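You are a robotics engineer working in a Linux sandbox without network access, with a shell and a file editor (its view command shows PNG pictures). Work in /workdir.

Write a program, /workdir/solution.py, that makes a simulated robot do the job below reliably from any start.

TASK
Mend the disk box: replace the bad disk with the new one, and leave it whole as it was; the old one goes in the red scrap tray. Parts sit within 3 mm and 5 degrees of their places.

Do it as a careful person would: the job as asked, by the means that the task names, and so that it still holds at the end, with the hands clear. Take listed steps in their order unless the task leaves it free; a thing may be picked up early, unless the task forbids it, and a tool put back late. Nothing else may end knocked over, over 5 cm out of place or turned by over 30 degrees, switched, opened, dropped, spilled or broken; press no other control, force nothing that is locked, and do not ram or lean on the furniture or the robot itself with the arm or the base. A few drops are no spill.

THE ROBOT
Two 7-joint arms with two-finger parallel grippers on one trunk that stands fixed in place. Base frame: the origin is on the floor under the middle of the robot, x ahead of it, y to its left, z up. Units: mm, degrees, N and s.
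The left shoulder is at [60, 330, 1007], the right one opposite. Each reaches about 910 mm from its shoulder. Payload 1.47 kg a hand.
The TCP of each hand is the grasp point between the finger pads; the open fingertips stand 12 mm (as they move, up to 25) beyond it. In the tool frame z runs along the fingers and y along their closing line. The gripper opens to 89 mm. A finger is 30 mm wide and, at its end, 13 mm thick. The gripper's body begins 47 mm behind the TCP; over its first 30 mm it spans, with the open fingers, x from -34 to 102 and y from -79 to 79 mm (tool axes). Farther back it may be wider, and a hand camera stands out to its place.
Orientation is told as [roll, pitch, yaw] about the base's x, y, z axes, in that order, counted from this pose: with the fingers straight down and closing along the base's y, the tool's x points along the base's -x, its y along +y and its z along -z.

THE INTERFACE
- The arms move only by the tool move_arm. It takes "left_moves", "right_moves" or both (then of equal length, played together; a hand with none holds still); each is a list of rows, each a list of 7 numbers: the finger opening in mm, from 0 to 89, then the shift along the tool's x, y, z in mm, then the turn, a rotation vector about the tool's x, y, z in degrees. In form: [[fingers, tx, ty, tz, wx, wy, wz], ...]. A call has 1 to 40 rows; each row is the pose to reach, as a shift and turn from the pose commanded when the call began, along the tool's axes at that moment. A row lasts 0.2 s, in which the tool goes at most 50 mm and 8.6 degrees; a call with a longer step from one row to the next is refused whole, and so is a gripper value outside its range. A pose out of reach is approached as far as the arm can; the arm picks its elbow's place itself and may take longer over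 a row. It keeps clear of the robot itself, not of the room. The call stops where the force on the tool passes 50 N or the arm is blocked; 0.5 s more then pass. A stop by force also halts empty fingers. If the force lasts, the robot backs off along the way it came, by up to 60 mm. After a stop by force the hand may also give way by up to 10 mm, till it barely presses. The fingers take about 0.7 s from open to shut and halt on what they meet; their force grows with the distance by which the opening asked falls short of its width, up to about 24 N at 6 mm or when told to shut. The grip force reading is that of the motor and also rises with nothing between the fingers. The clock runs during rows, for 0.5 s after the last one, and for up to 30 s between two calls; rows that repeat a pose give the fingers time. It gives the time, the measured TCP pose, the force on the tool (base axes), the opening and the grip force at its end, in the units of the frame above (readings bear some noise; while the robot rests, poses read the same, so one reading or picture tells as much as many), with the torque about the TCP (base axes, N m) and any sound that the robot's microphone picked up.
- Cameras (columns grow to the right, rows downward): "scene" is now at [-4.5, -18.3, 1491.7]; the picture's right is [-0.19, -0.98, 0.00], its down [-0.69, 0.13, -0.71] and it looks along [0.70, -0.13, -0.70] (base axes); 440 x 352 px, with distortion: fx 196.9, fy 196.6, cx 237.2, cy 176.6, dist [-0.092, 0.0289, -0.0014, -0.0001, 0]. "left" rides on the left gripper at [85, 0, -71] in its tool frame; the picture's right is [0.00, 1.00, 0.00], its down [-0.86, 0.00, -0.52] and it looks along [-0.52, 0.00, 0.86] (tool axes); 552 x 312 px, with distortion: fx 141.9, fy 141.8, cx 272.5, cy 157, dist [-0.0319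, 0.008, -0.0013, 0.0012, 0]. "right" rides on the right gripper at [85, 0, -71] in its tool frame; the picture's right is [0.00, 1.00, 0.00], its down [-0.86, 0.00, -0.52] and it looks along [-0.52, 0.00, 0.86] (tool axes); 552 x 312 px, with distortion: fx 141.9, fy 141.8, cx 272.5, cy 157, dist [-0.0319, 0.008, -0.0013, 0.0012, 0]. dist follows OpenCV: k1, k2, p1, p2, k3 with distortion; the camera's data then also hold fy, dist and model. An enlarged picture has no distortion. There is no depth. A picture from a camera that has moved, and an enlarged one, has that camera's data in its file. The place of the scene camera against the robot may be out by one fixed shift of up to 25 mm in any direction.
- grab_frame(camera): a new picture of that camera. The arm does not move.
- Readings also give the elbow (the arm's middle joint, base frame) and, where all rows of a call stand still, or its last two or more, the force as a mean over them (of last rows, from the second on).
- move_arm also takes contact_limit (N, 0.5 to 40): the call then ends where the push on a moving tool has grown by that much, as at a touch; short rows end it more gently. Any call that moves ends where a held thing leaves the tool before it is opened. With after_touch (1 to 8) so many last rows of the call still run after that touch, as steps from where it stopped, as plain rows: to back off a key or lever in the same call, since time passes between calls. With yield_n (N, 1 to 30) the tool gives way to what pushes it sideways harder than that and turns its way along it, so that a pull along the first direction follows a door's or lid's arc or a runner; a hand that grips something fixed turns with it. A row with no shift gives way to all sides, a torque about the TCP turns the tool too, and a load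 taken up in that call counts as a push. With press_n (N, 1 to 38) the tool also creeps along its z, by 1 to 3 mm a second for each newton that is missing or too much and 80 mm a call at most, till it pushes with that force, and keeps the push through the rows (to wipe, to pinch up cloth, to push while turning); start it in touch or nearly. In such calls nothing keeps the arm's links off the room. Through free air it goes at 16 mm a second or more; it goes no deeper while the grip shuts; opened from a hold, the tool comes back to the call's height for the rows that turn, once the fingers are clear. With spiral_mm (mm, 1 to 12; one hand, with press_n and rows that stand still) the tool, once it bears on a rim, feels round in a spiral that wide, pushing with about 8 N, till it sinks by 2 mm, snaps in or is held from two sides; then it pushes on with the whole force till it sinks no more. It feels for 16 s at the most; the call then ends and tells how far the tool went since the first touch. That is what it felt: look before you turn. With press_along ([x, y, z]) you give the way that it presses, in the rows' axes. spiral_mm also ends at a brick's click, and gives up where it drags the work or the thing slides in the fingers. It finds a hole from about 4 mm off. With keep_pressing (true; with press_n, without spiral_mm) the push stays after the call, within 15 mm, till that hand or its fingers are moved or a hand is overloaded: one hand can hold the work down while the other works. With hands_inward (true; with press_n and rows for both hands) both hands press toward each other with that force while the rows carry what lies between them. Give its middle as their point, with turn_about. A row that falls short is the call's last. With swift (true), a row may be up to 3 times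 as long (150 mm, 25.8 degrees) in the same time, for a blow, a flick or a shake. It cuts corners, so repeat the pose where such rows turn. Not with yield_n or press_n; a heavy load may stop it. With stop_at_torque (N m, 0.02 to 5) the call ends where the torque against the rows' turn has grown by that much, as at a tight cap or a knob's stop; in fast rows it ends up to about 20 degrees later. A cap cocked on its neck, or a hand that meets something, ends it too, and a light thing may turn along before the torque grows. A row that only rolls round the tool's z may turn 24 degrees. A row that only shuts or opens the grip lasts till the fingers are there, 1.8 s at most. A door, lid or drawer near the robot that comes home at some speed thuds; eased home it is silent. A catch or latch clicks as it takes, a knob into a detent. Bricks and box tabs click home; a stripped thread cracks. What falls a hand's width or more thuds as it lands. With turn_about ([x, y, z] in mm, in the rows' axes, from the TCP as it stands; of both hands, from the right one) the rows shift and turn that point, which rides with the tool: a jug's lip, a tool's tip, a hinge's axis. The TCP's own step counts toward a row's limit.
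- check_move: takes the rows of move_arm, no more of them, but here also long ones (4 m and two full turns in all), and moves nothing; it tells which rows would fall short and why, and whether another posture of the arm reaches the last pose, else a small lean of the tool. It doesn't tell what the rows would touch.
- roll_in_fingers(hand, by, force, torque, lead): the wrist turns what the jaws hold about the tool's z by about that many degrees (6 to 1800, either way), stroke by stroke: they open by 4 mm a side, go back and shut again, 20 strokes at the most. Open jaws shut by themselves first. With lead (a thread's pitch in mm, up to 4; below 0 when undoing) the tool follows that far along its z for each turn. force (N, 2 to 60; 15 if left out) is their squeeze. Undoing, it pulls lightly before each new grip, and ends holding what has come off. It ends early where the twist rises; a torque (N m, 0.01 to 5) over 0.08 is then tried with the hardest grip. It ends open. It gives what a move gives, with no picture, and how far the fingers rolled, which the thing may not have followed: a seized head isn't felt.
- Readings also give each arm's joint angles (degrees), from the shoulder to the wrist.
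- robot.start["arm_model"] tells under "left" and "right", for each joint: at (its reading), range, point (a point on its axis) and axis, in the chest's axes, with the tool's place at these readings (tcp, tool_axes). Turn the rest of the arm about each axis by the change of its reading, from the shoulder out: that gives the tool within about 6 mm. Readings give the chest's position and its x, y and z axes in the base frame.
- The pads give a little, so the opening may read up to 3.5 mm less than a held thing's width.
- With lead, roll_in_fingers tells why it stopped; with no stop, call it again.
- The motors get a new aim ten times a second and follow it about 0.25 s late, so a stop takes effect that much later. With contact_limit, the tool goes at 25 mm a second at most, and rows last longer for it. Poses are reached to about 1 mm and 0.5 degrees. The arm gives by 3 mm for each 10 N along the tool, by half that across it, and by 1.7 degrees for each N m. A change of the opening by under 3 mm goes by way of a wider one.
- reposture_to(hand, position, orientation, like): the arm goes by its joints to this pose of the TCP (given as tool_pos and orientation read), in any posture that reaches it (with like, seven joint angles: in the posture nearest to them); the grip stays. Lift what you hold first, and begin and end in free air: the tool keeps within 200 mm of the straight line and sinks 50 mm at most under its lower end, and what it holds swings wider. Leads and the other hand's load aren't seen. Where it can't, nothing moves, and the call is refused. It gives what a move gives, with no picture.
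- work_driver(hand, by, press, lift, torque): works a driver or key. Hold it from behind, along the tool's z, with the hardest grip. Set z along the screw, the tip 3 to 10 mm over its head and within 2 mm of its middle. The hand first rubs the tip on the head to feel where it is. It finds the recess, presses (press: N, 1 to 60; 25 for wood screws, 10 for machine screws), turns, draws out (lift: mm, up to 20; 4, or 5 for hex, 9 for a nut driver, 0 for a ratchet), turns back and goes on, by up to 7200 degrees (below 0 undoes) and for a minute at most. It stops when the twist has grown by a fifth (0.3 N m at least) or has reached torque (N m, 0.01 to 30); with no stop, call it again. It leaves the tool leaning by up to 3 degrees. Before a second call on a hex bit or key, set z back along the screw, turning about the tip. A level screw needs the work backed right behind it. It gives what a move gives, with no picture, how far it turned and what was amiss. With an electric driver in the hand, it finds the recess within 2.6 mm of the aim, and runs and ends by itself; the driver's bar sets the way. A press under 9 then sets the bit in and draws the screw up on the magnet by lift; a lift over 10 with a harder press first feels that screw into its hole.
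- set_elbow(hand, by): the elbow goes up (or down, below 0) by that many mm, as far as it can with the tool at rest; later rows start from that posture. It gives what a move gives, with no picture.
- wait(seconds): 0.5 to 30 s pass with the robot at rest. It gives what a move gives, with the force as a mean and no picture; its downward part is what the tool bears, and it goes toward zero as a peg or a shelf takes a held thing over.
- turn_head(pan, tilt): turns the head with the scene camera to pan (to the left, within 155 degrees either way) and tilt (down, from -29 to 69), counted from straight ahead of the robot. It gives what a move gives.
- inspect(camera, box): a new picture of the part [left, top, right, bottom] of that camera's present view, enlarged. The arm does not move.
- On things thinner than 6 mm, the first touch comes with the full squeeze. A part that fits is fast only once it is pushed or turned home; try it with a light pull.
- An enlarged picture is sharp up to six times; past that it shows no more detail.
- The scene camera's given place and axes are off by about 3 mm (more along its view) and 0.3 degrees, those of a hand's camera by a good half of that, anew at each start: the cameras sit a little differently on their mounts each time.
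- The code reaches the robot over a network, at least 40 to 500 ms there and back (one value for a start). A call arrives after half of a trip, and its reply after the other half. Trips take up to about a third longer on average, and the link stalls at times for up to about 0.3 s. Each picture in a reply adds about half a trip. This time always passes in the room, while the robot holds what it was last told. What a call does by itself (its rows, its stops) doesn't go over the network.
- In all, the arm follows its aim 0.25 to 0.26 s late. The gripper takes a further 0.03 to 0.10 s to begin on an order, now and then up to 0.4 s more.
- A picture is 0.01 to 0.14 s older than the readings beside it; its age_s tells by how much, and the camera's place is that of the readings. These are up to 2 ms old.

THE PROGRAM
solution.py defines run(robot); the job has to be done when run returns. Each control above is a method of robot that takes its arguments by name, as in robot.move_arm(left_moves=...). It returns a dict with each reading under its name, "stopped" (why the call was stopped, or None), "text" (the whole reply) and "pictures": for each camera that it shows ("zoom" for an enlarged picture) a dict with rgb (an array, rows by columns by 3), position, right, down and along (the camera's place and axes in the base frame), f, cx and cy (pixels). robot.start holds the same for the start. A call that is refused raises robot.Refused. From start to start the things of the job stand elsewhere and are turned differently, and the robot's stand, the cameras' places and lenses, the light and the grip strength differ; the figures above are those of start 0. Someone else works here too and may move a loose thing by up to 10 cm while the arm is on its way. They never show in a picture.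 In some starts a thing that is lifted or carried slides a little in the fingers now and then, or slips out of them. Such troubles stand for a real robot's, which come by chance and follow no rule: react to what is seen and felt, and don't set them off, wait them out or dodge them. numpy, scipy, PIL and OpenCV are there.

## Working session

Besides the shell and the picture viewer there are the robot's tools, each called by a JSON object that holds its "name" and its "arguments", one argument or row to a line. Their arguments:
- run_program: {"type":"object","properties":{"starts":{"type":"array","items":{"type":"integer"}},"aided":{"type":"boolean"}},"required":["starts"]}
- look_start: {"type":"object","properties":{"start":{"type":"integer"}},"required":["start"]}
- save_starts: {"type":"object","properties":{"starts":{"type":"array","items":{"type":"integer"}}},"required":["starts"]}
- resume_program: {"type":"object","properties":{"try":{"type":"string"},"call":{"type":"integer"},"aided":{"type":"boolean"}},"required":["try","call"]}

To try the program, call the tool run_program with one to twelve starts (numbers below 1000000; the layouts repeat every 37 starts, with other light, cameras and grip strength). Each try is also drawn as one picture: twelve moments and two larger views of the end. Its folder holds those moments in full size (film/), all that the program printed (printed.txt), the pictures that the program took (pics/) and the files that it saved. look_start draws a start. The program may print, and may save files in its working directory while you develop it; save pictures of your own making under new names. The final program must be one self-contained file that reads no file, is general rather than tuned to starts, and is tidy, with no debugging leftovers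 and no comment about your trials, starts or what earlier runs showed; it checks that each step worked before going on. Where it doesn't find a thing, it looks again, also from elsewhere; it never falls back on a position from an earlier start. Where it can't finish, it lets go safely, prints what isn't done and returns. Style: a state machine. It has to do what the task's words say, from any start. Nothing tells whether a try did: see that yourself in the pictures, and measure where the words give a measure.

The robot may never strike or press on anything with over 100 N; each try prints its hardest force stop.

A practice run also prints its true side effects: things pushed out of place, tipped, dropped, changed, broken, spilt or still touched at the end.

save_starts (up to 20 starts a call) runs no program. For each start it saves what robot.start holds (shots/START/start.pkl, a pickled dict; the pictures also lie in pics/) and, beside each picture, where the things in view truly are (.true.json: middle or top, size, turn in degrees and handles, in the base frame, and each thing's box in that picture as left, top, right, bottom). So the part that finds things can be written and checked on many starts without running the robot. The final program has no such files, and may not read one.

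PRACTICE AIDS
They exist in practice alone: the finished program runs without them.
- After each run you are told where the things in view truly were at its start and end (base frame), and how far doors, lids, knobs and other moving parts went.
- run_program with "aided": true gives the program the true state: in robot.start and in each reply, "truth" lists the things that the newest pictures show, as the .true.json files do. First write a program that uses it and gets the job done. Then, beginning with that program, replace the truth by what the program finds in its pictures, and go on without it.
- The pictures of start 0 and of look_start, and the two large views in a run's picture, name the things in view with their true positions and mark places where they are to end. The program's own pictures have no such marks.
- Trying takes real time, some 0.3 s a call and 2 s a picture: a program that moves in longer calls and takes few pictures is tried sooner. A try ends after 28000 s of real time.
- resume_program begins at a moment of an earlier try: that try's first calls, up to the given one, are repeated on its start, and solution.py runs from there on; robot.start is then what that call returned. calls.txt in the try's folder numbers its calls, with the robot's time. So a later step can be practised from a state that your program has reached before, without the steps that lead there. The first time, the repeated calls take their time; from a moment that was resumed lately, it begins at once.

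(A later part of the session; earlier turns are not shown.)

{"name": "run_program", "arguments": {
  "starts": [268,269,270,296,297,298,299,300,301,302,303,304],
  "aided": true
}}

```text
start 268: the program ran to its end; ended at 505 s after 260 calls; force stops 0; side effects: none; picture: runs/024_start268/film.png
truly, at the start (base frame, mm): new disk middle [725.0, -365.0, 818.0], turned -90.0 degrees; disk box lid middle [675.0, -230.0, 897.0], turned -90.0 degrees; scrap tray top [665.0, -72.0, 744.0], turned -90.0 degrees; green lead middle [625.0, 58.0, 743.0]; red scrap tray middle [665.0, -72.0, 760.0], turned -90.0 degrees; disk box middle [675.0, -230.0, 806.0], turned -90.0 degrees; yellow lead middle [625.0, 150.0, 743.0]
truly, at the end (base frame, mm): good disk middle [675.0, -206.0, 826.0], turned -90.0 degrees; new disk middle [675.0, -254.0, 826.0], turned -90.0 degrees; orange clamp bar middle [675.0, -230.0, 889.0], turned -90.0 degrees; disk box lid middle [569.0, -379.0, 778.0], turned -90.0 degrees; bad disk middle [665.0, -72.0, 754.0], turned 10.0 degrees; scrap tray top [665.0, -72.0, 744.0], turned -90.0 degrees; disk box middle [675.0, -230.0, 806.0], turned -90.0 degrees; leaflet middle [900.0, -265.0, 873.0], turned -90.0 degrees; red scrap tray middle [665.0, -72.0, 760.0], turned -90.0 degrees; green plug middle [747.0, 38.0, 747.0], turned -90.0 degrees; green lead middle [625.0, 58.0, 743.0]; green plug middle [747.0, 78.0, 747.0], turned -90.0 degrees; yellow plug middle [747.0, 128.0, 747.0], turned -90.0 degrees; yellow lead middle [625.0, 150.0, 743.0]
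Trouble in trying to fit the new disk: the part slipped out of the fingers.
Trouble in trying to fit the new disk: the part slipped out of the fingers.
Trouble in trying to fit the new disk: the part slipped out of the fingers.
Trouble in trying to put the clamp bar back: there is no room on the mat for the clamp bar.
all but the lid

start 269: the program ran to its end; ended at 413 s after 208 calls; force stops 0; side effects: none; picture: runs/024_start269/film.png
truly, at the start (base frame, mm): new disk middle [725.0, -415.0, 818.0], turned -90.0 degrees; disk box lid middle [675.0, -280.0, 897.0], turned -90.0 degrees; scrap tray top [665.0, -122.0, 744.0], turned -90.0 degrees
truly, at the end (base frame, mm): good disk middle [675.0, -256.0, 826.0], turned -90.0 degrees; new disk middle [675.0, -304.0, 826.0], turned -90.0 degrees; orange clamp bar middle [675.0, -280.0, 889.0], turned -90.0 degrees; disk box lid middle [570.0, -430.0, 778.0], turned -90.0 degrees; bad disk middle [664.0, -122.0, 754.0], turned 7.0 degrees; scrap tray top [665.0, -122.0, 744.0], turned -90.0 degrees; disk box middle [675.0, -280.0, 806.0], turned -90.0 degrees; leaflet middle [896.0, -320.0, 873.0], turned -90.0 degrees; red scrap tray middle [665.0, -122.0, 760.0], turned -90.0 degrees; green plug middle [747.0, -12.0, 747.0], turned -90.0 degrees; green lead middle [625.0, 8.0, 743.0]; green plug middle [747.0, 28.0, 747.0], turned -90.0 degrees; yellow plug middle [748.0, 78.0, 747.0], turned -90.0 degrees; yellow lead middle [625.0, 100.0, 743.0]
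Trouble in trying to fit the new disk: the part slipped out of the fingers.
all but the lid

start 270: the program ran to its end; ended at 431 s after 212 calls; force stops 0; side effects: none; picture: runs/024_start270/film.png
truly, at the start (base frame, mm): new disk middle [725.0, -365.0, 818.0], turned -90.0 degrees; disk box lid middle [675.0, -230.0, 897.0], turned -90.0 degrees; scrap tray top [665.0, -72.0, 744.0], turned -90.0 degrees; green lead middle [625.0, 58.0, 743.0]; disk box middle [675.0, -230.0, 806.0], turned -90.0 degrees; yellow lead middle [625.0, 150.0, 743.0]; red scrap tray middle [665.0, -72.0, 760.0], turned -90.0 degrees
truly, at the end (base frame, mm): good disk middle [675.0, -206.0, 826.0], turned -90.0 degrees; new disk middle [649.0, -474.0, 750.0], turned 54.0 degrees; orange clamp bar middle [525.0, -231.0, 764.0], turned -90.0 degrees; disk box lid middle [553.0, -374.0, 778.0], turned -91.0 degrees; bad disk middle [664.0, -71.0, 754.0], turned 7.0 degrees; scrap tray top [665.0, -72.0, 744.0], turned -90.0 degrees; disk box middle [675.0, -230.0, 806.0], turned -90.0 degrees
Trouble in trying to fit the new disk: the part slipped out of the fingers.
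Trouble in trying to fit the new disk: the part slipped out of the fingers.
Trouble in trying to fit the new disk: the part slipped out of the fingers.
Trouble in trying to fit the new disk: the part slipped out of the fingers.
Trouble in trying to fit the new disk: there is no room on the mat for the new disk.
Trouble in trying to fit the new disk: there is no room on the mat for the new disk.
Trouble in trying to fit the new disk: there is no room on the mat for the new disk.
Not done: fit the new disk, put the clamp bar back, put the lid back.

start 296: the program ran to its end; ended at 328 s after 174 calls; force stops 0; side effects: none; picture: runs/024_start296/film.png
truly, at the start (base frame, mm): new disk middle [725.0, -315.0, 818.0], turned -90.0 degrees; disk box lid middle [675.0, -180.0, 897.0], turned -90.0 degrees; scrap tray top [665.0, -22.0, 744.0], turned -90.0 degrees; disk box middle [675.0, -180.0, 806.0], turned -90.0 degrees
truly, at the end (base frame, mm): good disk middle [675.0, -156.0, 826.0], turned -90.0 degrees; new disk middle [675.0, -204.0, 826.0], turned -90.0 degrees; orange clamp bar middle [675.0, -180.0, 889.0], turned -90.0 degrees; disk box lid middle [569.0, -330.0, 778.0], turned -90.0 degrees; bad disk middle [660.0, -19.0, 754.0], turned 2.0 degrees; scrap tray top [665.0, -22.0, 744.0], turned -90.0 degrees; disk box middle [675.0, -180.0, 806.0], turned -90.0 degrees; leaflet middle [889.0, -220.0, 873.0], turned -90.0 degrees; red scrap tray middle [665.0, -22.0, 760.0], turned -90.0 degrees; green plug middle [748.0, 88.0, 747.0], turned -90.0 degrees; green lead middle [625.0, 108.0, 743.0]; green plug middle [748.0, 128.0, 747.0], turned -90.0 degrees; yellow plug middle [748.0, 178.0, 747.0], turned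 -90.0 degrees; yellow lead middle [625.0, 200.0, 743.0]
Trouble in trying to fit the new disk: the part slipped out of the fingers.
all but the lid

start 297: the program ran to its end; ended at 561 s after 260 calls; force stops 0; side effects: none; picture: runs/024_start297/film.png
truly, at the start (base frame, mm): new disk middle [775.0, -365.0, 818.0], turned -90.0 degrees; disk box lid middle [725.0, -230.0, 897.0], turned -90.0 degrees; scrap tray top [715.0, -72.0, 744.0], turned -90.0 degrees; green lead middle [675.0, 58.0, 743.0]; yellow lead middle [675.0, 150.0, 743.0]; red scrap tray middle [715.0, -72.0, 760.0], turned -90.0 degrees
truly, at the end (base frame, mm): good disk middle [725.0, -206.0, 826.0], turned -90.0 degrees; new disk middle [725.0, -254.0, 826.0], turned -90.0 degrees; orange clamp bar middle [725.0, -230.0, 889.0], turned -90.0 degrees; disk box lid middle [619.0, -381.0, 778.0], turned -90.0 degrees; bad disk middle [710.0, -70.0, 754.0], turned 5.0 degrees; scrap tray top [715.0, -72.0, 744.0], turned -90.0 degrees; disk box middle [725.0, -230.0, 806.0], turned -90.0 degrees; leaflet middle [946.0, -270.0, 873.0], turned -90.0 degrees; red scrap tray middle [715.0, -72.0, 760.0], turned -90.0 degrees; green plug middle [797.0, 38.0, 747.0], turned -90.0 degrees; green lead middle [675.0, 58.0, 743.0]; green plug middle [798.0, 77.0, 747.0], turned -90.0 degrees; yellow plug middle [798.0, 128.0, 747.0], turned -90.0 degrees; yellow lead middle [675.0, 150.0, 743.0]
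Trouble in trying to put the bad disk in the scrap tray: the part slipped out of the fingers.
Trouble in trying to fit the new disk: the part slipped out of the fingers.
Trouble in trying to fit the new disk: the part slipped out of the fingers.
all but the lid

start 298: the program ran to its end; ended at 493 s after 233 calls; force stops 0; side effects: none; picture: runs/024_start298/film.png
truly, at the start (base frame, mm): new disk middle [725.0, -365.0, 818.0], turned -90.0 degrees; disk box lid middle [675.0, -230.0, 897.0], turned -90.0 degrees; scrap tray top [665.0, -72.0, 744.0], turned -90.0 degrees
truly, at the end (base frame, mm): good disk middle [675.0, -206.0, 826.0], turned -90.0 degrees; new disk middle [675.0, -254.0, 826.0], turned -90.0 degrees; orange clamp bar middle [675.0, -230.0, 889.0], turned -90.0 degrees; disk box lid middle [557.0, -380.0, 778.0], turned -92.0 degrees; bad disk middle [666.0, -72.0, 754.0], turned 10.0 degrees; scrap tray top [665.0, -72.0, 744.0], turned -90.0 degrees; disk box middle [675.0, -230.0, 806.0], turned -90.0 degrees; leaflet middle [892.0, -262.0, 873.0], turned -89.0 degrees; red scrap tray middle [665.0, -72.0, 760.0], turned -90.0 degrees; green plug middle [747.0, 38.0, 747.0], turned -90.0 degrees; green lead middle [625.0, 58.0, 743.0]; green plug middle [748.0, 78.0, 747.0], turned -90.0 degrees; yellow plug middle [748.0, 128.0, 747.0], turned -90.0 degrees; yellow lead middle [625.0, 150.0, 743.0]
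Trouble in trying to fit the new disk: the part slipped out of the fingers.
Trouble in trying to fit the new disk: the part slipped out of the fingers.
Trouble in trying to put the clamp bar back: there is no room on the mat for the clamp bar.
all but the lid

start 299: the program ran to its end; ended at 483 s after 249 calls; force stops 0; side effects: none; picture: runs/024_start299/film.png
truly, at the start (base frame, mm): new disk middle [725.0, -315.0, 818.0], turned -90.0 degrees; disk box lid middle [675.0, -180.0, 897.0], turned -90.0 degrees; scrap tray top [665.0, -22.0, 744.0], turned -90.0 degrees; green lead middle [625.0, 108.0, 743.0]
truly, at the end (base frame, mm): good disk middle [675.0, -156.0, 826.0], turned -90.0 degrees; new disk middle [675.0, -204.0, 826.0], turned -90.0 degrees; orange clamp bar middle [675.0, -180.0, 889.0], turned -90.0 degrees; disk box lid middle [569.0, -330.0, 778.0], turned -90.0 degrees; bad disk middle [662.0, -20.0, 754.0], turned 3.0 degrees; scrap tray top [665.0, -22.0, 744.0], turned -90.0 degrees; disk box middle [675.0, -180.0, 806.0], turned -90.0 degrees; leaflet middle [889.0, -209.0, 873.0], turned -90.0 degrees; red scrap tray middle [665.0, -22.0, 760.0], turned -90.0 degrees; green plug middle [748.0, 88.0, 747.0], turned -90.0 degrees; green lead middle [625.0, 108.0, 743.0]; green plug middle [748.0, 128.0, 747.0], turned -90.0 degrees; yellow plug middle [748.0, 178.0, 747.0], turned -90.0 degrees; yellow lead middle [625.0, 200.0, 743.0]
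Trouble in trying to fit the new disk: the part slipped out of the fingers.
Trouble in trying to fit the new disk: the part slipped out of the fingers.
Trouble in trying to fit the new disk: the part slipped out of the fingers.
Trouble in trying to fit the new disk: the part slipped out of the fingers.
all but the lid

start 300: the program ran to its end; ended at 431 s after 224 calls; force stops 0; side effects: none; picture: runs/024_start300/film.png
truly, at the start (base frame, mm): new disk middle [725.0, -315.0, 818.0], turned -90.0 degrees; disk box lid middle [675.0, -180.0, 897.0], turned -90.0 degrees; scrap tray top [665.0, -22.0, 744.0], turned -90.0 degrees; green lead middle [625.0, 108.0, 743.0]; red scrap tray middle [665.0, -22.0, 760.0], turned -90.0 degrees; yellow lead middle [625.0, 200.0, 743.0]
truly, at the end (base frame, mm): good disk middle [675.0, -156.0, 826.0], turned -90.0 degrees; new disk middle [675.0, -204.0, 826.0], turned -90.0 degrees; orange clamp bar middle [675.0, -180.0, 889.0], turned -90.0 degrees; disk box lid middle [570.0, -331.0, 778.0], turned -90.0 degrees; bad disk middle [667.0, -21.0, 754.0], turned 6.0 degrees; scrap tray top [665.0, -22.0, 744.0], turned -90.0 degrees; disk box middle [675.0, -180.0, 806.0], turned -90.0 degrees; leaflet middle [891.0, -218.0, 873.0], turned -90.0 degrees; red scrap tray middle [665.0, -22.0, 760.0], turned -90.0 degrees; green plug middle [748.0, 88.0, 747.0], turned -90.0 degrees; green lead middle [625.0, 108.0, 743.0]; green plug middle [748.0, 128.0, 747.0], turned -90.0 degrees; yellow plug middle [748.0, 178.0, 747.0], turned -90.0 degrees; yellow lead middle [625.0, 200.0, 743.0]
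Trouble in trying to fit the new disk: the part slipped out of the fingers.
Trouble in trying to fit the new disk: the part slipped out of the fingers.
Trouble in trying to fit the new disk: the part slipped out of the fingers.
all but the lid

start 301: the program ran to its end; ended at 417 s after 212 calls; force stops 0; side effects: none; picture: runs/024_start301/film.png
truly, at the start (base frame, mm): new disk middle [725.0, -365.0, 818.0], turned -90.0 degrees; disk box lid middle [675.0, -230.0, 897.0], turned -90.0 degrees; scrap tray top [665.0, -72.0, 744.0], turned -90.0 degrees; green lead middle [625.0, 58.0, 743.0]; yellow lead middle [625.0, 150.0, 743.0]
truly, at the end (base frame, mm): good disk middle [675.0, -206.0, 826.0], turned -90.0 degrees; new disk middle [675.0, -254.0, 826.0], turned -90.0 degrees; orange clamp bar middle [675.0, -230.0, 889.0], turned -90.0 degrees; disk box lid middle [569.0, -380.0, 778.0], turned -90.0 degrees; bad disk middle [663.0, -70.0, 754.0], turned 5.0 degrees; scrap tray top [664.0, -72.0, 744.0], turned -90.0 degrees; disk box middle [675.0, -230.0, 806.0], turned -90.0 degrees; leaflet middle [893.0, -242.0, 873.0], turned -90.0 degrees; red scrap tray middle [664.0, -72.0, 760.0], turned -90.0 degrees; green plug middle [747.0, 38.0, 747.0], turned -90.0 degrees; green lead middle [625.0, 58.0, 743.0]; green plug middle [748.0, 78.0, 747.0], turned -90.0 degrees; yellow plug middle [748.0, 128.0, 747.0], turned -90.0 degrees; yellow lead middle [625.0, 150.0, 743.0]
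Trouble in trying to fit the new disk: the part slipped out of the fingers.
Trouble in trying to fit the new disk: it found no way there; nothing moved.
Trouble in trying to put the clamp bar back: there is no room on the mat for the clamp bar.
all but the lid

start 302: the program ran to its end; ended at 474 s after 265 calls; force stops 0; side effects: none; picture: runs/024_start302/film.png
truly, at the start (base frame, mm): new disk middle [725.0, -315.0, 818.0], turned -90.0 degrees; disk box lid middle [675.0, -180.0, 897.0], turned -90.0 degrees; scrap tray top [665.0, -22.0, 744.0], turned -90.0 degrees
truly, at the end (base frame, mm): good disk middle [675.0, -156.0, 826.0], turned -90.0 degrees; new disk middle [675.0, -204.0, 826.0], turned -90.0 degrees; orange clamp bar middle [675.0, -180.0, 889.0], turned -90.0 degrees; disk box lid middle [568.0, -331.0, 778.0], turned -90.0 degrees; bad disk middle [663.0, -21.0, 754.0], turned 7.0 degrees; scrap tray top [665.0, -22.0, 744.0], turned -90.0 degrees; disk box middle [675.0, -180.0, 806.0], turned -90.0 degrees; leaflet middle [898.0, -180.0, 873.0], turned -91.0 degrees; red scrap tray middle [665.0, -22.0, 760.0], turned -90.0 degrees; green plug middle [748.0, 88.0, 747.0], turned -90.0 degrees; green lead middle [625.0, 108.0, 743.0]; green plug middle [748.0, 128.0, 747.0], turned -90.0 degrees; yellow plug middle [748.0, 178.0, 747.0], turned -90.0 degrees; yellow lead middle [625.0, 200.0, 743.0]
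Trouble in trying to fit the new disk: the part slipped out of the fingers.
Trouble in trying to fit the new disk: the part slipped out of the fingers.
Trouble in trying to fit the new disk: the part slipped out of the fingers.
Trouble in trying to put the clamp bar back: there is no room on the mat for the clamp bar.
all but the lid

start 303: the program ran to its end; ended at 457 s after 221 calls; force stops 0; side effects: none; picture: runs/024_start303/film.png
truly, at the start (base frame, mm): new disk middle [725.0, -315.0, 818.0], turned -90.0 degrees; disk box lid middle [675.0, -180.0, 897.0], turned -90.0 degrees; scrap tray top [665.0, -22.0, 744.0], turned -90.0 degrees; green lead middle [625.0, 108.0, 743.0]
truly, at the end (base frame, mm): good disk middle [675.0, -156.0, 826.0], turned -90.0 degrees; new disk middle [705.0, -405.0, 813.0], turned -90.0 degrees; orange clamp bar middle [526.0, -179.0, 764.0], turned -90.0 degrees; disk box lid middle [568.0, -330.0, 778.0], turned -90.0 degrees; bad disk middle [666.0, -20.0, 754.0], turned 5.0 degrees; scrap tray top [665.0, -22.0, 744.0], turned -90.0 degrees; disk box middle [675.0, -180.0, 806.0], turned -90.0 degrees
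Trouble in trying to take off the lid: the part slipped out of the fingers.
Trouble in trying to fit the new disk: the part slipped out of the fingers.
Trouble in trying to fit the new disk: the new disk lies where the fingers cannot take it.
Trouble in trying to fit the new disk: the arm fell short of its aim.
Trouble in trying to fit the new disk: the arm fell short of its aim.
Trouble in trying to fit the new disk: the arm fell short of its aim.
Trouble in trying to fit the new disk: the arm fell short of its aim.
Trouble in trying to fit the new disk: the arm fell short of its aim.
Not done: fit the new disk, put the clamp bar back, put the lid back.

start 304: the program ran to its end; ended at 420 s after 175 calls; force stops 0; side effects: none; picture: runs/024_start304/film.png
truly, at the start (base frame, mm): new disk middle [725.0, -315.0, 818.0], turned -90.0 degrees; disk box lid middle [675.0, -180.0, 897.0], turned -90.0 degrees; scrap tray top [665.0, -22.0, 744.0], turned -90.0 degrees; green lead middle [625.0, 108.0, 743.0]
truly, at the end (base frame, mm): good disk middle [675.0, -156.0, 826.0], turned -90.0 degrees; new disk middle [735.0, -315.0, 831.0], turned -90.0 degrees; orange clamp bar middle [526.0, -179.0, 764.0], turned -90.0 degrees; disk box lid middle [570.0, -330.0, 778.0], turned -90.0 degrees; bad disk middle [662.0, -22.0, 754.0], turned 7.0 degrees; scrap tray top [665.0, -22.0, 744.0], turned -90.0 degrees; disk box middle [675.0, -180.0, 806.0], turned -90.0 degrees
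Trouble in trying to fit the new disk: the part slipped out of the fingers.
Trouble in trying to fit the new disk: the part slipped out of the fingers.
Trouble in trying to fit the new disk: the new disk was not found.
Trouble in trying to fit the new disk: the new disk was not found.
Trouble in trying to fit the new disk: the new disk was not found.
Not done: fit the new disk, put the clamp bar back, put the lid back.
```

```bash
cd /workdir; ls; ls dev; cat dev/build.py; cat dev/lg.sh; cat dev/p6_job.py
```

```text
dev
pics
runs
shots
solution.py
start0
build.py
disk_cases.pkl
ed.py
kin.py
lg.sh
lib.py
m1.py
m2.py
mont.py
off.py
old1
old2
old3
p1_geom.py
p2_vision.py
p3_models.py
p4_arm.py
p5_scene.py
p6_job.py
p9_dev.py
reach.py
sum.py
t1.py
t10.py
t11.py
t12.py
t13.py
t2.py
t3.py
t4.py
t5.py
t6.py
t7.py
t8.py
t9.py
tune.py
tune2.py
view.py
vis.py
x_data.py
x_data2.py
x_drop.py
x_fault.py
x_pull.py
x_push.py
x_tmp.py
import sys,glob
src=''.join(open(f).read() for f in sorted(glob.glob('/workdir/dev/p[1-8]_*.py')))
if len(sys.argv)>1 and sys.argv[1]=='final':
    src=''.join(l for l in src.splitlines(True) if not l.rstrip().endswith('# dev'))
else:
    src+=open('/workdir/dev/p9_dev.py').read()
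    if len(sys.argv)>1: src+=open(sys.argv[1]).read()
open('/workdir/solution.py','w').write(src)
compile(src,'solution.py','exec')
print(len(src.splitlines()),'lines')
#!/bin/bash
# notes only
grep -vE "^ *[0-9]+ t[0-9]+ (move_arm|inspect|grab_frame|reposture)|TRUE" runs/$1/log.txt | sed 's/  */ /g; s/\[ /[/g; s/ \]/]/g; s/== state/==/' | cut -c1-${2:-150}
# ---------------------------------------------------------------- the job

# delivery is the state that brings the part to its goal, and done tells whether it is there.
Step = namedtuple('Step', 'words part delivery done')

FIRST_LOOKOUTS = [tool_pose((540, -240, 1150), 0, 15), tool_pose((480, -420, 1150), -20, 15),
                  tool_pose((520, -60, 1150), -30, 15)]
# These are in the box's frame.
LOOKOUTS = [tool_pose((-140, -40, 410), 0, 15), tool_pose((-50, -250, 380), 0, 15), tool_pose((-110, 130, 380), 0, 15)]
OVER_BOX = [tool_pose((-10, 0, 235), 0, 10), tool_pose((-10, 0, 235), -90)]
WORK_SPACE = [(-190, -200, 0), (-190, 200, 0), (130, -200, 150), (130, 200, 150)]
TRIES = 9


class Job:
    """The state machine: each state is a method that does one thing, checks it and names the next state."""

    def __init__(self, robot):
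        self.robot, self.arm, self.scene = robot, Arm(robot), Scene()
        self.camera = Camera(robot, self.arm)
        scene = self.scene
        self.steps = [Step('take off the lid', scene.lid, 'set_aside', scene.on_bench),
                      Step('take off the clamp bar', scene.bar, 'set_aside', scene.on_bench),
                      Step('put the bad disk in the scrap tray', scene.bad, 'scrap', scene.in_tray),
                      Step('fit the new disk', scene.new, 'fit', scene.fitted),
                      Step('put the clamp bar back', scene.bar, 'fit', scene.fitted),
                      Step('put the lid back', scene.lid, 'fit', scene.fitted)]
        # The present move: how the part is held, where it goes, by which state, and how high its foot passes.
        self.grip = self.goal = self.delivery = self.level = None
        self.holding, self.tries = False, 0

    @property
    def part(self):
        return self.steps[0].part

    def run(self):
        state = 'clear_view'
        while self.steps and self.tries < TRIES:
            note('== state', state, self.part.name)  # dev
            try:
                state = getattr(self, state)()
            except (Trouble, self.robot.Refused) as trouble:
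                print(f'Trouble in trying to {self.steps[0].words}: {trouble}.')
                note('TROUBLE', trouble)  # dev
                self.tries += 3 if isinstance(trouble, Stuck) else 1
                self.make_safe(trouble)
                state = 'find_box' if self.scene.furniture is None else 'plan'
        if self.scene.box is not None:
            with suppress(Trouble, self.robot.Refused):
                self.overview()
        if self.steps:
            print('Not done: ' + ', '.join(step.words for step in self.steps) + '.')
        else:
            print('The disk box is mended.')

    # ------------------------------------------------------------ states that look

    def clear_view(self):
        """Parks the left hand beside the work."""
        way = to_six(inverse(pose_of(self.robot.start, 'left')) @ tool_pose((380, 380, 1130), -20))
        count = int(max(np.linalg.norm(way[:3]) / 35, np.linalg.norm(way[3:]) / 6)) + 1
        self.robot.move_arm(left_moves=[[89.0, *(way * (row + 1) / count).tolist()] for row in range(count)])
        return 'find_box'

    def find_box(self):
        for lookout in FIRST_LOOKOUTS:
            self.arm.reposture(lookout)
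            views = [self.camera.wide()]
            found = search(CLOSED_BOX, views, shift(z=750), range(-40, 41, 10), range(-90, 91, 15),
                           lambda point: 350 < point[0] < 950 and -750 < point[1] < 300)
            for guess, _ in found[:3]:
                pose, quality = fit(CLOSED_BOX, guess, views, (10, 10, 20, 0, 0, 5), 8)
                if quality > 0.5:
                    self.scene.box = pose
                    return 'measure_box'
        raise Stuck('the disk box was not found')

    def measure_box(self):
        """Measures the box and the camera's mount together, from three sides, and takes the lid for white."""
        scene, camera, views = self.scene, self.camera, []
        pose = scene.box
        for station in (tool_pose((-110, 0, 290), 0, 25), tool_pose((-20, 0, 280), -10), tool_pose((-10, 0, 250), -90)):
            self.arm.glide(within_reach(scene.box @ station))
            views.append(camera.zoom(apply(pose, CLOSED_BOX.corners())))
            if len(views) == 1:
                pose = narrow(CLOSED_BOX, pose, views, 8, 3).pose
                pose = fit(CLOSED_BOX, pose, views, (10, 10, 20, 0, 0, 5), 4).pose
        for reach in (4, 2):
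            pose, quality = fit(CLOSED_BOX, pose, views, (5, 5, 5, 0, 0, 2), reach, mount_freedom=[2] * 3 + [0.2] * 3)
        note('box', to_six(pose), quality, 'mount', to_six(views[0].mount))  # dev
        if quality < 0.6:
            raise Trouble('the disk box could not be measured')
        plate = views[1].project(apply(pose, [(x, y, LID_SEAT) for x in (-45, -30) for y in range(-40, 41, 5)]))
        white = np.median(View.sample(views[1].rgb, plate[None])[0], axis=0) * camera.white
        scene.box, camera.mount, camera.white = pose, views[0].mount, white / white.mean()
        scene.lid.pose, scene.bar.pose = scene.seat(scene.lid), scene.seat(scene.bar)
        return 'look_round'

    def look_round(self):
        """Finds the tray, the new disk in its holder, and the bench's edges."""
        scene = self.scene
        view = self.overview()
        self.find_tray(view)
        self.find(scene.new)
        scene.holder = raised(level(scene.new.pose), -DISK_IN_HOLDER)
        scene.map_mat(view)
        return 'plan'

    def read_labels(self):
        """Tells the bad disk by its red labels."""
        scene = self.scene
        seats = [shift(0, slot, DISK_SEAT) for slot in SLOTS]
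        labels = np.concatenate([key + grid(6, 2) for key in GOOD_DISK.keys])
        for station in OVER_BOX:
            self.travel(scene.box @ station)
            self.track_box(2)
            view = self.camera.zoom(apply(scene.box, OPEN_BOX.corners()))
            red = [np.mean(view.read('red', apply(scene.box @ seat, labels)) > 0.4) for seat in seats]
            note('red', red)  # dev
            if max(red) > 0.3 and min(red) < 0.1:
                scene.bad.seat = scene.new.seat = seats[np.argmax(red)]
                scene.bad.pose = scene.seat(scene.bad)
                return 'plan'
        raise Stuck('the bad disk could not be told from the good one')

    def locate(self):
        """Looks for a part that is not where it was, after a look at whether the box itself has moved."""
        scene = self.scene
        self.overview()
        with suppress(Trouble):
            if self.track_box(8):
                self.travel(scene.box @ raised(OVER_BOX[0], 45))
                self.track_box(0)
        self.find(self.part)
        return 'plan'

    def check(self):
        self.confirm(8)
        return 'plan'

    # ------------------------------------------------------------ states that choose

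    def plan(self):
        """Chooses what the present step needs next."""
        step, part, scene = self.steps[0], self.part, self.scene
        if part.seat is None:
            return 'read_labels'
        if part.pose is None:
            return 'locate'
        if step.done(part):
            self.steps.pop(0)
            self.tries = 0
            return 'plan'
        self.grip, self.delivery, self.goal = part.usual, step.delivery, scene.seat(part)
        if step.delivery == 'set_aside':
            self.goal = self.free_places(LOOKOUTS[0], 1, [0])[0]
        if step.delivery == 'scrap':
            self.find_tray(self.overview())
            self.goal = scene.tray @ shift(55, 0, TRAY_FLOOR + DISK_HEIGHT) @ turn(Z, -90)
        note('room', scene.room(part, part.pose, part.usual), 'goal', to_six(inverse(scene.box) @ self.goal))  # dev
        square = tilt(part.pose) < 6 and abs(heading(part.pose) - heading(scene.box)) < 12
        if square or part not in scene.disks:
            handy = tilt(part.pose) < 35 and scene.room(part, part.pose, part.usual) > -3
        else:
            handy = self.workable(part.usual, self.goal)
        return 'grasp' if handy else 'plan_rescue'

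    def plan_rescue(self):
        """Chooses a grasp by which a part that lies askew can be stood up on the mat."""
        part, scene = self.part, self.scene
        places = self.free_places(LOOKOUTS[1], 6, [0, 20, -20])
        grasps = [grasp for grasp in part.grasps if scene.takes(part, part.pose, grasp)]
        grasps.sort(key=lambda grasp: -min(tilt(part.pose @ grasp.tool), tilt(grasp.tool)) // 15)
        note('rescue', len(places), len(grasps))  # dev
        for self.grip, self.goal in product(grasps, places):
            if self.workable(self.grip, self.goal):
                note('grip', to_six(self.grip.tool @ DOWN), 'goal', to_six(inverse(scene.box) @ self.goal))  # dev
                self.delivery = 'set_aside'
                return 'grasp'
        part.pose = None
        raise Stuck(f'the {part.name} lies where the fingers cannot take it')

    def free_places(self, lookout, count, yaws):
        self.scene.map_mat(self.overview(lookout))
        places = [place for yaw in yaws for place in islice(self.scene.free_places(self.part, yaw), count)]
        if not places:
            raise Stuck(f'there is no room on the mat for the {self.part.name}')
        return places

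    def workable(self, grasp, goal):
        """Whether the part can be taken by a grasp and brought to a goal."""
        part, scene = self.part, self.scene
        if not (scene.takes(part, part.pose, grasp) and scene.takes(part, goal, grasp)):
            return False
        foot = scene.passage(part, grasp, part.pose, goal)
        way = [pose @ grasp.tool for pose in (part.pose, part.over(part.pose, foot), part.over(goal, foot), goal)]
        return max(map(overreach, way)) < -3 and self.arm.reaches(way)

    # ------------------------------------------------------------ states that move a part

    def grasp(self):
        part, grip, arm = self.part, self.grip, self.arm
        self.travel(part.pose @ grip.tool @ shift(z=-grip.depth - 7), grip.opening)
        self.confirm(8)
        tool = part.pose @ grip.tool
        arm.glide(tool @ shift(z=-grip.depth))
        arm.feel(tool, 5)
        reached = gap(arm.pose, tool)[0] < 3.5
        self.confirm(4)
        if not reached:
            raise Trouble(f'the fingers could not be brought round the {part.name}')
        arm.settle(part.pose @ grip.tool)
        arm.fingers(0)
        if abs(arm.width - grip.width) > 3:
            raise Trouble(f'the fingers did not close on the {part.name}')
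        self.holding, part.fast, part.hold = True, False, inverse(arm.pose) @ part.pose
        part.hold[1, 3] = inverse(grip.tool)[1, 3]
        return 'press_home' if self.delivery == 'fit' and self.scene.seated(part) else 'lift'

    def lift(self):
        """Draws the part out of whatever holds it, up to where it has a free way to its goal."""
        part, arm = self.part, self.arm
        if arm.feel(raised(arm.aim, 14), 25, 3):
            raise Trouble(f'the {part.name} does not come free')
        self.rise(self.goal)
        if self.feel_hold() > 7:
            raise Trouble(f'the {part.name} has slid down in the fingers')
        return self.delivery

    def set_aside(self):
        part = self.part
        for pose in (part.over(self.goal, self.level), raised(self.goal, 20)):
            self.carry(pose)
            self.feel_hold()
        if self.lower(self.goal, 20, -8) is None:
            raise Trouble(f'the {part.name} did not touch the bench')
        self.release()
        part.pose = self.goal
        return 'check'

    def scrap(self):
        """Stands the disk's foot in the tray, leans the disk over and lets it slide off the fingers."""
        part, arm, scene = self.part, self.arm, self.scene
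        foot = shift(z=-DISK_HEIGHT)

        def leaning(x, z, lean):
            return scene.tray @ shift(x, 0, z) @ turn(Z, -90) @ turn(X, lean) @ inverse(part.hold @ foot)

        start, end = arm.aim @ part.hold @ foot, part.over(self.goal, self.level) @ foot
        arm.glide(lambda share: blend(start, end, share) @ turn(X, 50 * share) @ inverse(part.hold @ foot))
        self.find_tray(self.camera.wide())
        arm.glide(leaning(72, 66, 55))
        self.feel_hold()
        arm.glide(leaning(74, TRAY_FLOOR + 20, 55), 60)
        if not arm.feel(leaning(74, TRAY_FLOOR, 55), 2.5, 1.5):
            raise Trouble(f'the {part.name} did not touch the floor of the tray')
        self.holding, part.pose = False, None
        for opening in (35, 55, 72, 89):
            arm.fingers(opening)
        arm.glide(shift(*30 * (arm.aim @ part.hold)[:3, 2]) @ arm.aim, 40)
        arm.glide(raised(arm.aim, 140))
        self.find_tray(self.overview())
        lying = scene.tray @ shift(-DISK_HEIGHT / 2, 0, TRAY_FLOOR + 10) @ turn(Z, -90) @ turn(X, 90)
        part.pose = self.survey(part, lying)
        return 'plan'

    def fit(self):
        """Brings the part over its seat and lowers it in."""
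        part, arm = self.part, self.arm
        if self.track_box(2):
            self.rise(self.scene.seat(part))
        seat = self.scene.seat(part)
        depth = (part.over(seat, self.level) - seat)[2, 3]
        self.carry(self.lifted(seat, depth))
        self.feel_hold()
        left = self.lower(seat, depth, 11, 7)
        self.feel_hold()
        if left is not None and gap(arm.pose @ part.hold, seat)[0] > 11:
            raise Trouble(f'the {part.name} is blocked on its way in')
        return 'press_home'

    def press_home(self):
        """Pushes the part into its catch. If no snap is heard, a light pull must show that it is fast."""
        part, arm = self.part, self.arm
        seat = self.scene.seat(part)
        arm.heard = ''
        left = (arm.pose @ part.hold)[2, 3] - seat[2, 3]
        arm.settle(raised(seat, left) @ inverse(part.hold))
        arm.feel(raised(seat, -3) @ inverse(part.hold), 8, 1.2)
        arm.push(32, 20, lambda: arm.force[2] > (8 if arm.snapped else 26))
        held = arm.snapped
        note('pushed', part.name, to_six(inverse(seat) @ arm.pose @ part.hold), arm.heard)  # dev
        arm.heard = ''
        if not held:
            loose = arm.pose[2, 3] + 2.5
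            arm.push(-part.weight - 6, 30, lambda: arm.force[2] < -part.weight - 1.8 or arm.pose[2, 3] > loose)
            held = arm.pose[2, 3] < loose
            note('pulled', held)  # dev
        arm.push(0, 10, lambda: np.linalg.norm(arm.force) < 6)
        self.release()
        part.pose, part.fast = seat, held and 'pop' not in arm.heard
        self.confirm(8)
        if not self.scene.fitted(part):
            raise Trouble(f'the {part.name} is not fast in its place')
        return 'plan'

    # ------------------------------------------------------------ looking

    def overview(self, lookout=LOOKOUTS[0]):
        """A wide view from high up, where the arm also gets back into an easy posture."""
        self.travel(self.scene.box @ lookout, 89)
        if self.arm.cramped():
            self.arm.reposture(self.arm.aim)
        return self.camera.wide()

    def hand_screens(self):
        """What the hand and its load hide."""
        tool = self.arm.pose
        load = [(self.part.shape, tool @ self.part.hold)] if self.holding else []
        return [(gripper(self.arm.width, 2), tool)] + load

    def track_box(self, tolerance):
        """Checks where the box stands; tells whether it has moved by more than the tolerance."""
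        scene, camera = self.scene, self.camera
        resting = [part for part in scene.parts if part.pose is not None and not (self.holding and part is self.part)]
        screens = self.hand_screens() + [(part.shape, part.pose) for part in resting]
        shapes = [scene.open_box()] + ([CLOSED_BOX] if scene.lid.pose is None else [])
        for afar, shape in product((False, True), shapes):
            pose = narrow(shape, scene.box, [camera.wide()], 120, 15, screens).pose if afar else scene.box
            views = [camera.zoom(apply(pose, shape.corners()))]
            pose = narrow(shape, pose, views, 8, 3, screens).pose if afar else pose
            pose, quality = fit(shape, pose, views, (3, 3, 0, 0, 0, 2), 3, screens)
            note('track box', afar, to_six(inverse(scene.box) @ pose), quality)  # dev
            if quality > 0.45:
                moved = not near(pose, scene.box, tolerance, 0.6 * tolerance)
                if moved:
                    scene.move_box(pose)
                return moved
        raise Trouble('the disk box is not where it was')

    def find_tray(self, view):
        scene = self.scene
        measure = partial(fit, TRAY, views=[view], freedom=(10, 10, 0, 0, 0, 5), reach=8,
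                          screens=self.hand_screens() + [(BODY, scene.box)])
        pose, quality = NO_FIT if scene.tray is None else measure(scene.tray)
        if quality < 0.35:
            for guess, _ in search(TRAY, [view], scene.box, range(-90, 90, 15), [0], scene.near_box)[:1]:
                pose, quality = measure(guess)
        if quality < 0.3:
            raise Trouble('the scrap tray was not found')
        note('tray', to_six(inverse(scene.box) @ pose), quality)  # dev
        scene.tray = shift(*pose[:3, 3]) @ turn(Z, wrap(heading(pose), 180))

    def find(self, part):
        """Searches the bench for a part, and takes a close look at what may be it."""
        for guess in self.sightings(part):
            part.pose = self.survey(part, guess)
            if part.pose is not None:
                return
        raise Stuck(f'the {part.name} was not found')

    def sightings(self, part):
        """Where a part seems to be, upright or else told by its labels, as seen from one lookout after another."""
        scene, wide, enlarged = self.scene, [], []
        rises = [0, DISK_IN_HOLDER - DISK_HEIGHT]
        if part.seat is not None:
            rises += [part.seat[2, 3] - part.height + lift for lift in (0, 20, 40)]
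        for lookout in LOOKOUTS:
            wide.insert(0, self.overview(lookout))
            enlarged.append(self.camera.zoom(apply(scene.box, WORK_SPACE)))
            keep(part.name, 'search', wide[0], None, self)  # dev
            keep(part.name, 'bench', enlarged[-1], None, self)  # dev
            found = search(part.shape, wide, raised(scene.box, part.height), range(-90, 90, 15), rises, scene.near_box)
            note('search', part.name, [(to_six(inverse(scene.box) @ p), q) for p, q in found[:1]])  # dev
            yield from (pose for pose, quality in found[:1] if quality > 0.22)
            pose, quality = recognise(part.whole, enlarged, [], partial(scene.could_rest, part), scene.things(part))
            note('recognise', None if pose is None else to_six(inverse(scene.box) @ pose), quality)  # dev
            if quality > 0.4:
                yield pose

    def survey(self, part, guess):
        """The pose of a part that is about at guess, from close looks from its two sides, or None."""
        scene, screens = self.scene, self.scene.things(part)
        for _ in range(2):
            corners, views = apply(guess, part.whole.corners()), []
            height = max(corners[:, 2].max() + 90, heights(screens).max() + 70)
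            for side in (-70, 70):
                self.travel(tool_pose((*corners[:, :2].mean(axis=0) + (35, side), height), 0, 15), 89)
                views.append(self.camera.zoom(corners, 22))
                keep(part.name, 'survey', views[-1], guess, self)  # dev
            guesses = [guess, narrow(part.whole, guess, views, 15, 10, screens).pose]
            pose, quality = recognise(part.whole, views, guesses, partial(scene.could_rest, part), screens)
            note('survey', part.name, None if pose is None else to_six(inverse(scene.box) @ pose), quality)  # dev
            if quality < 0.5:
                return None
            if abs(apply(pose, part.whole.corners()).mean(axis=0) - corners.mean(axis=0)).max() < 15:
                break
            guess = pose
        if part in scene.disks:
            pose = fit(part.whole, right_way_round(part.whole, pose, views, screens), views, [4] * 6, 2, screens).pose
        note('surveyed', to_six(inverse(scene.box) @ pose))  # dev
        return pose

    def confirm(self, tolerance):
        """Measures the part under the hand anew, and checks that it is where it was thought to be."""
        part, shape, scene, screens = self.part, self.grip.shape, self.scene, self.hand_screens()
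        guess = part.pose
        views = [self.camera.zoom(apply(guess, shape.marks()), 22)]
        if shape is part.shape:
            pose = narrow(shape, guess, views, 9, 6, screens).pose
            pose, quality = fit(shape, pose, views, (5, 5, 3, 2, 2, 4), 3, screens)
            flat = fit(shape, level(raised(pose, (guess - pose)[2, 3])), views, (5, 5, 0, 0, 0, 4), 3, screens)
            note('measure', part.name, to_six(inverse(scene.box) @ pose), quality, to_six(inverse(scene.box) @ flat.pose), flat.quality)  # dev
            if flat.quality > quality - 0.12 + 0.03 * tilt(pose):
                pose, quality = flat
        else:
            pose, quality = fit(shape, guess, views, (0.5, 2, 0.5, 0.5, 0.3, 0.5), 2.5, screens)
            note('measure edge-on', part.name, to_six(inverse(scene.box) @ pose), quality)  # dev
        keep(part.name, 'measure', views[0], pose, self)  # dev
        part.pose = pose if quality > 0.5 else None
        if scene.seated(part, 2.5, 2.5):
            part.pose = scene.seat(part)
        if part.pose is None or not near(pose, guess, tolerance, 6):
            raise Trouble(f'the {part.name} is not where it was')

    def feel_hold(self):
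        """Measures how the held part lies in the fingers, and tells how far it has slid between them."""
        part, shape, tool, screens = self.part, self.grip.shape, self.arm.pose, self.hand_screens()[:1]
        views = [self.camera.zoom(apply(tool @ part.hold, shape.marks()), 22)]
        best = fit(shape, tool @ part.hold, views, (1, 0.3, 1, 0.3, 0.7, 0.3), 1.5, screens, tool)
        first = best.quality  # dev
        for drop in (4, 10, 16):
            slid = fit(shape, raised(tool @ part.hold, -drop), views, (4, 0.3, 4, 0.3, 4, 0.3), 5, screens, tool)
            best = slid if slid.quality > best.quality + 0.03 else best
        note('hold', part.name, to_six(inverse(tool) @ best.pose @ self.grip.tool), best.quality, first)  # dev
        keep(part.name, 'hold', views[0], best.pose, self)  # dev
        if best.quality > 0.45:
            part.hold = inverse(tool) @ best.pose
        return np.linalg.norm((part.hold @ self.grip.tool)[:3, 3])

    # ------------------------------------------------------------ handling

    def travel(self, target, opening=None):
        """Brings the empty hand to a pose, or as near as it reaches, over whatever stands on the bench."""
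        arm, scene = self.arm, self.scene
        hang = max(tool[2, 3] - heights(hands([tool], 40)).min() for tool in (arm.aim, target))
        height = max(heights(scene.things()).max() + 18, scene.box[2, 3] + 207) + hang
        far = np.linalg.norm((target - arm.aim)[:2, 3]) > 30 or gap(arm.aim, target)[1] > 15
        if far and arm.aim[2, 3] < height - 8:
            arm.glide(within_reach(raised(arm.aim, height - arm.aim[2, 3])))
        arm.opening = float(opening or arm.opening)
        if far and target[2, 3] < height - 8:
            arm.glide(within_reach(raised(target, height - target[2, 3])), 220)
        arm.glide(within_reach(target), 220)

    def lifted(self, pose, lift):
        """The part's pose at a lift over another. A far lid leans toward the robot as it rises, to stay in reach."""
        part = self.part
        far = part is self.scene.lid and overreach(raised(pose @ self.grip.tool, 66)) > -25
        lean = 6 * np.clip((lift - 12) / 45, 0, 1) if far else 0
        foot = apply(pose, (0, 0, -part.height))
        return shift(*foot + lift * Z) @ turn(Y, -lean) @ shift(*-foot) @ pose

    def rise(self, goal):
        """Takes the held part straight up to where it has a free way to a goal."""
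        part, arm = self.part, self.arm
        start = arm.aim @ part.hold
        self.level = self.scene.passage(part, self.grip, level(start) if tilt(start) < 7 else start, goal)
        lift = (part.over(start, self.level) - start)[2, 3]
        note('level', self.level - self.scene.box[2, 3], lift)  # dev
        arm.glide(lambda share: self.lifted(start, lift * share) @ inverse(part.hold), 90)

    def carry(self, pose):
        self.arm.glide(pose @ inverse(self.part.hold))

    def lower(self, goal, start, end, limit=4):
        """Lowers the held part toward a goal, from one lift to another; gives the lift at which it bears, or None."""
        arm = self.arm

        def tool(lift):
            return self.lifted(goal, lift) @ inverse(self.part.hold)

        arm.glide(tool(start))
        arm.settle(tool(start))
        free, lift, step = arm.force[2], start, min(3.0, (start - end) / 20)
        while lift > end + 1:
            if arm.follow([tool(lift) for lift in [*np.arange(lift - step, end, -step), end]], contact_limit=limit):
                break
            before, lift = lift, start - (tool(start) - arm.pose)[2, 3]
            note('lower stop', lift, arm.force[2] - free)  # dev
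            if arm.force[2] > free + limit or lift > before - 1.5:
                return lift
        return None

    def release(self):
        arm = self.arm
        arm.fingers(max(self.grip.opening, arm.opening))
        self.holding = False
        arm.glide(within_reach(arm.aim @ shift(z=-self.grip.depth - 7)), 80)

    def put_back(self):
        part = self.part
        if np.linalg.norm((self.arm.aim @ part.hold - part.pose)[:2, 3]) > 15:
            self.rise(part.pose)
            self.carry(self.lifted(part.pose, (part.over(part.pose, self.level) - part.pose)[2, 3]))
        self.feel_hold()
        self.lower(part.pose, max((self.arm.aim @ part.hold - part.pose)[2, 3], 0), -8)

    def make_safe(self, trouble):
        """Puts a held part back where it came from, or else down where it is, and takes the hand up and clear."""
        arm, scene = self.arm, self.scene
        if self.holding and not isinstance(trouble, Dropped):
            for set_down in (self.put_back, lambda: arm.feel(raised(arm.aim, -250), 4)):
                with suppress(Trouble, self.robot.Refused):
                    set_down()
                    break
        if self.holding:
            self.holding, self.part.pose = False, None
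        if self.grip is not None and arm.aim[2, 3] < scene.box[2, 3] + 320:
            with suppress(Trouble, self.robot.Refused):
                self.release()
            with suppress(Trouble, self.robot.Refused):
                arm.glide(within_reach(raised(arm.aim, max(scene.box[2, 3] + 320 - arm.aim[2, 3], 0))), 100)


def run(robot):
    robot = spy(robot)  # dev
    job = _state['job'] = Job(robot)  # dev
    return job.run()  # dev
    Job(robot).run()
```

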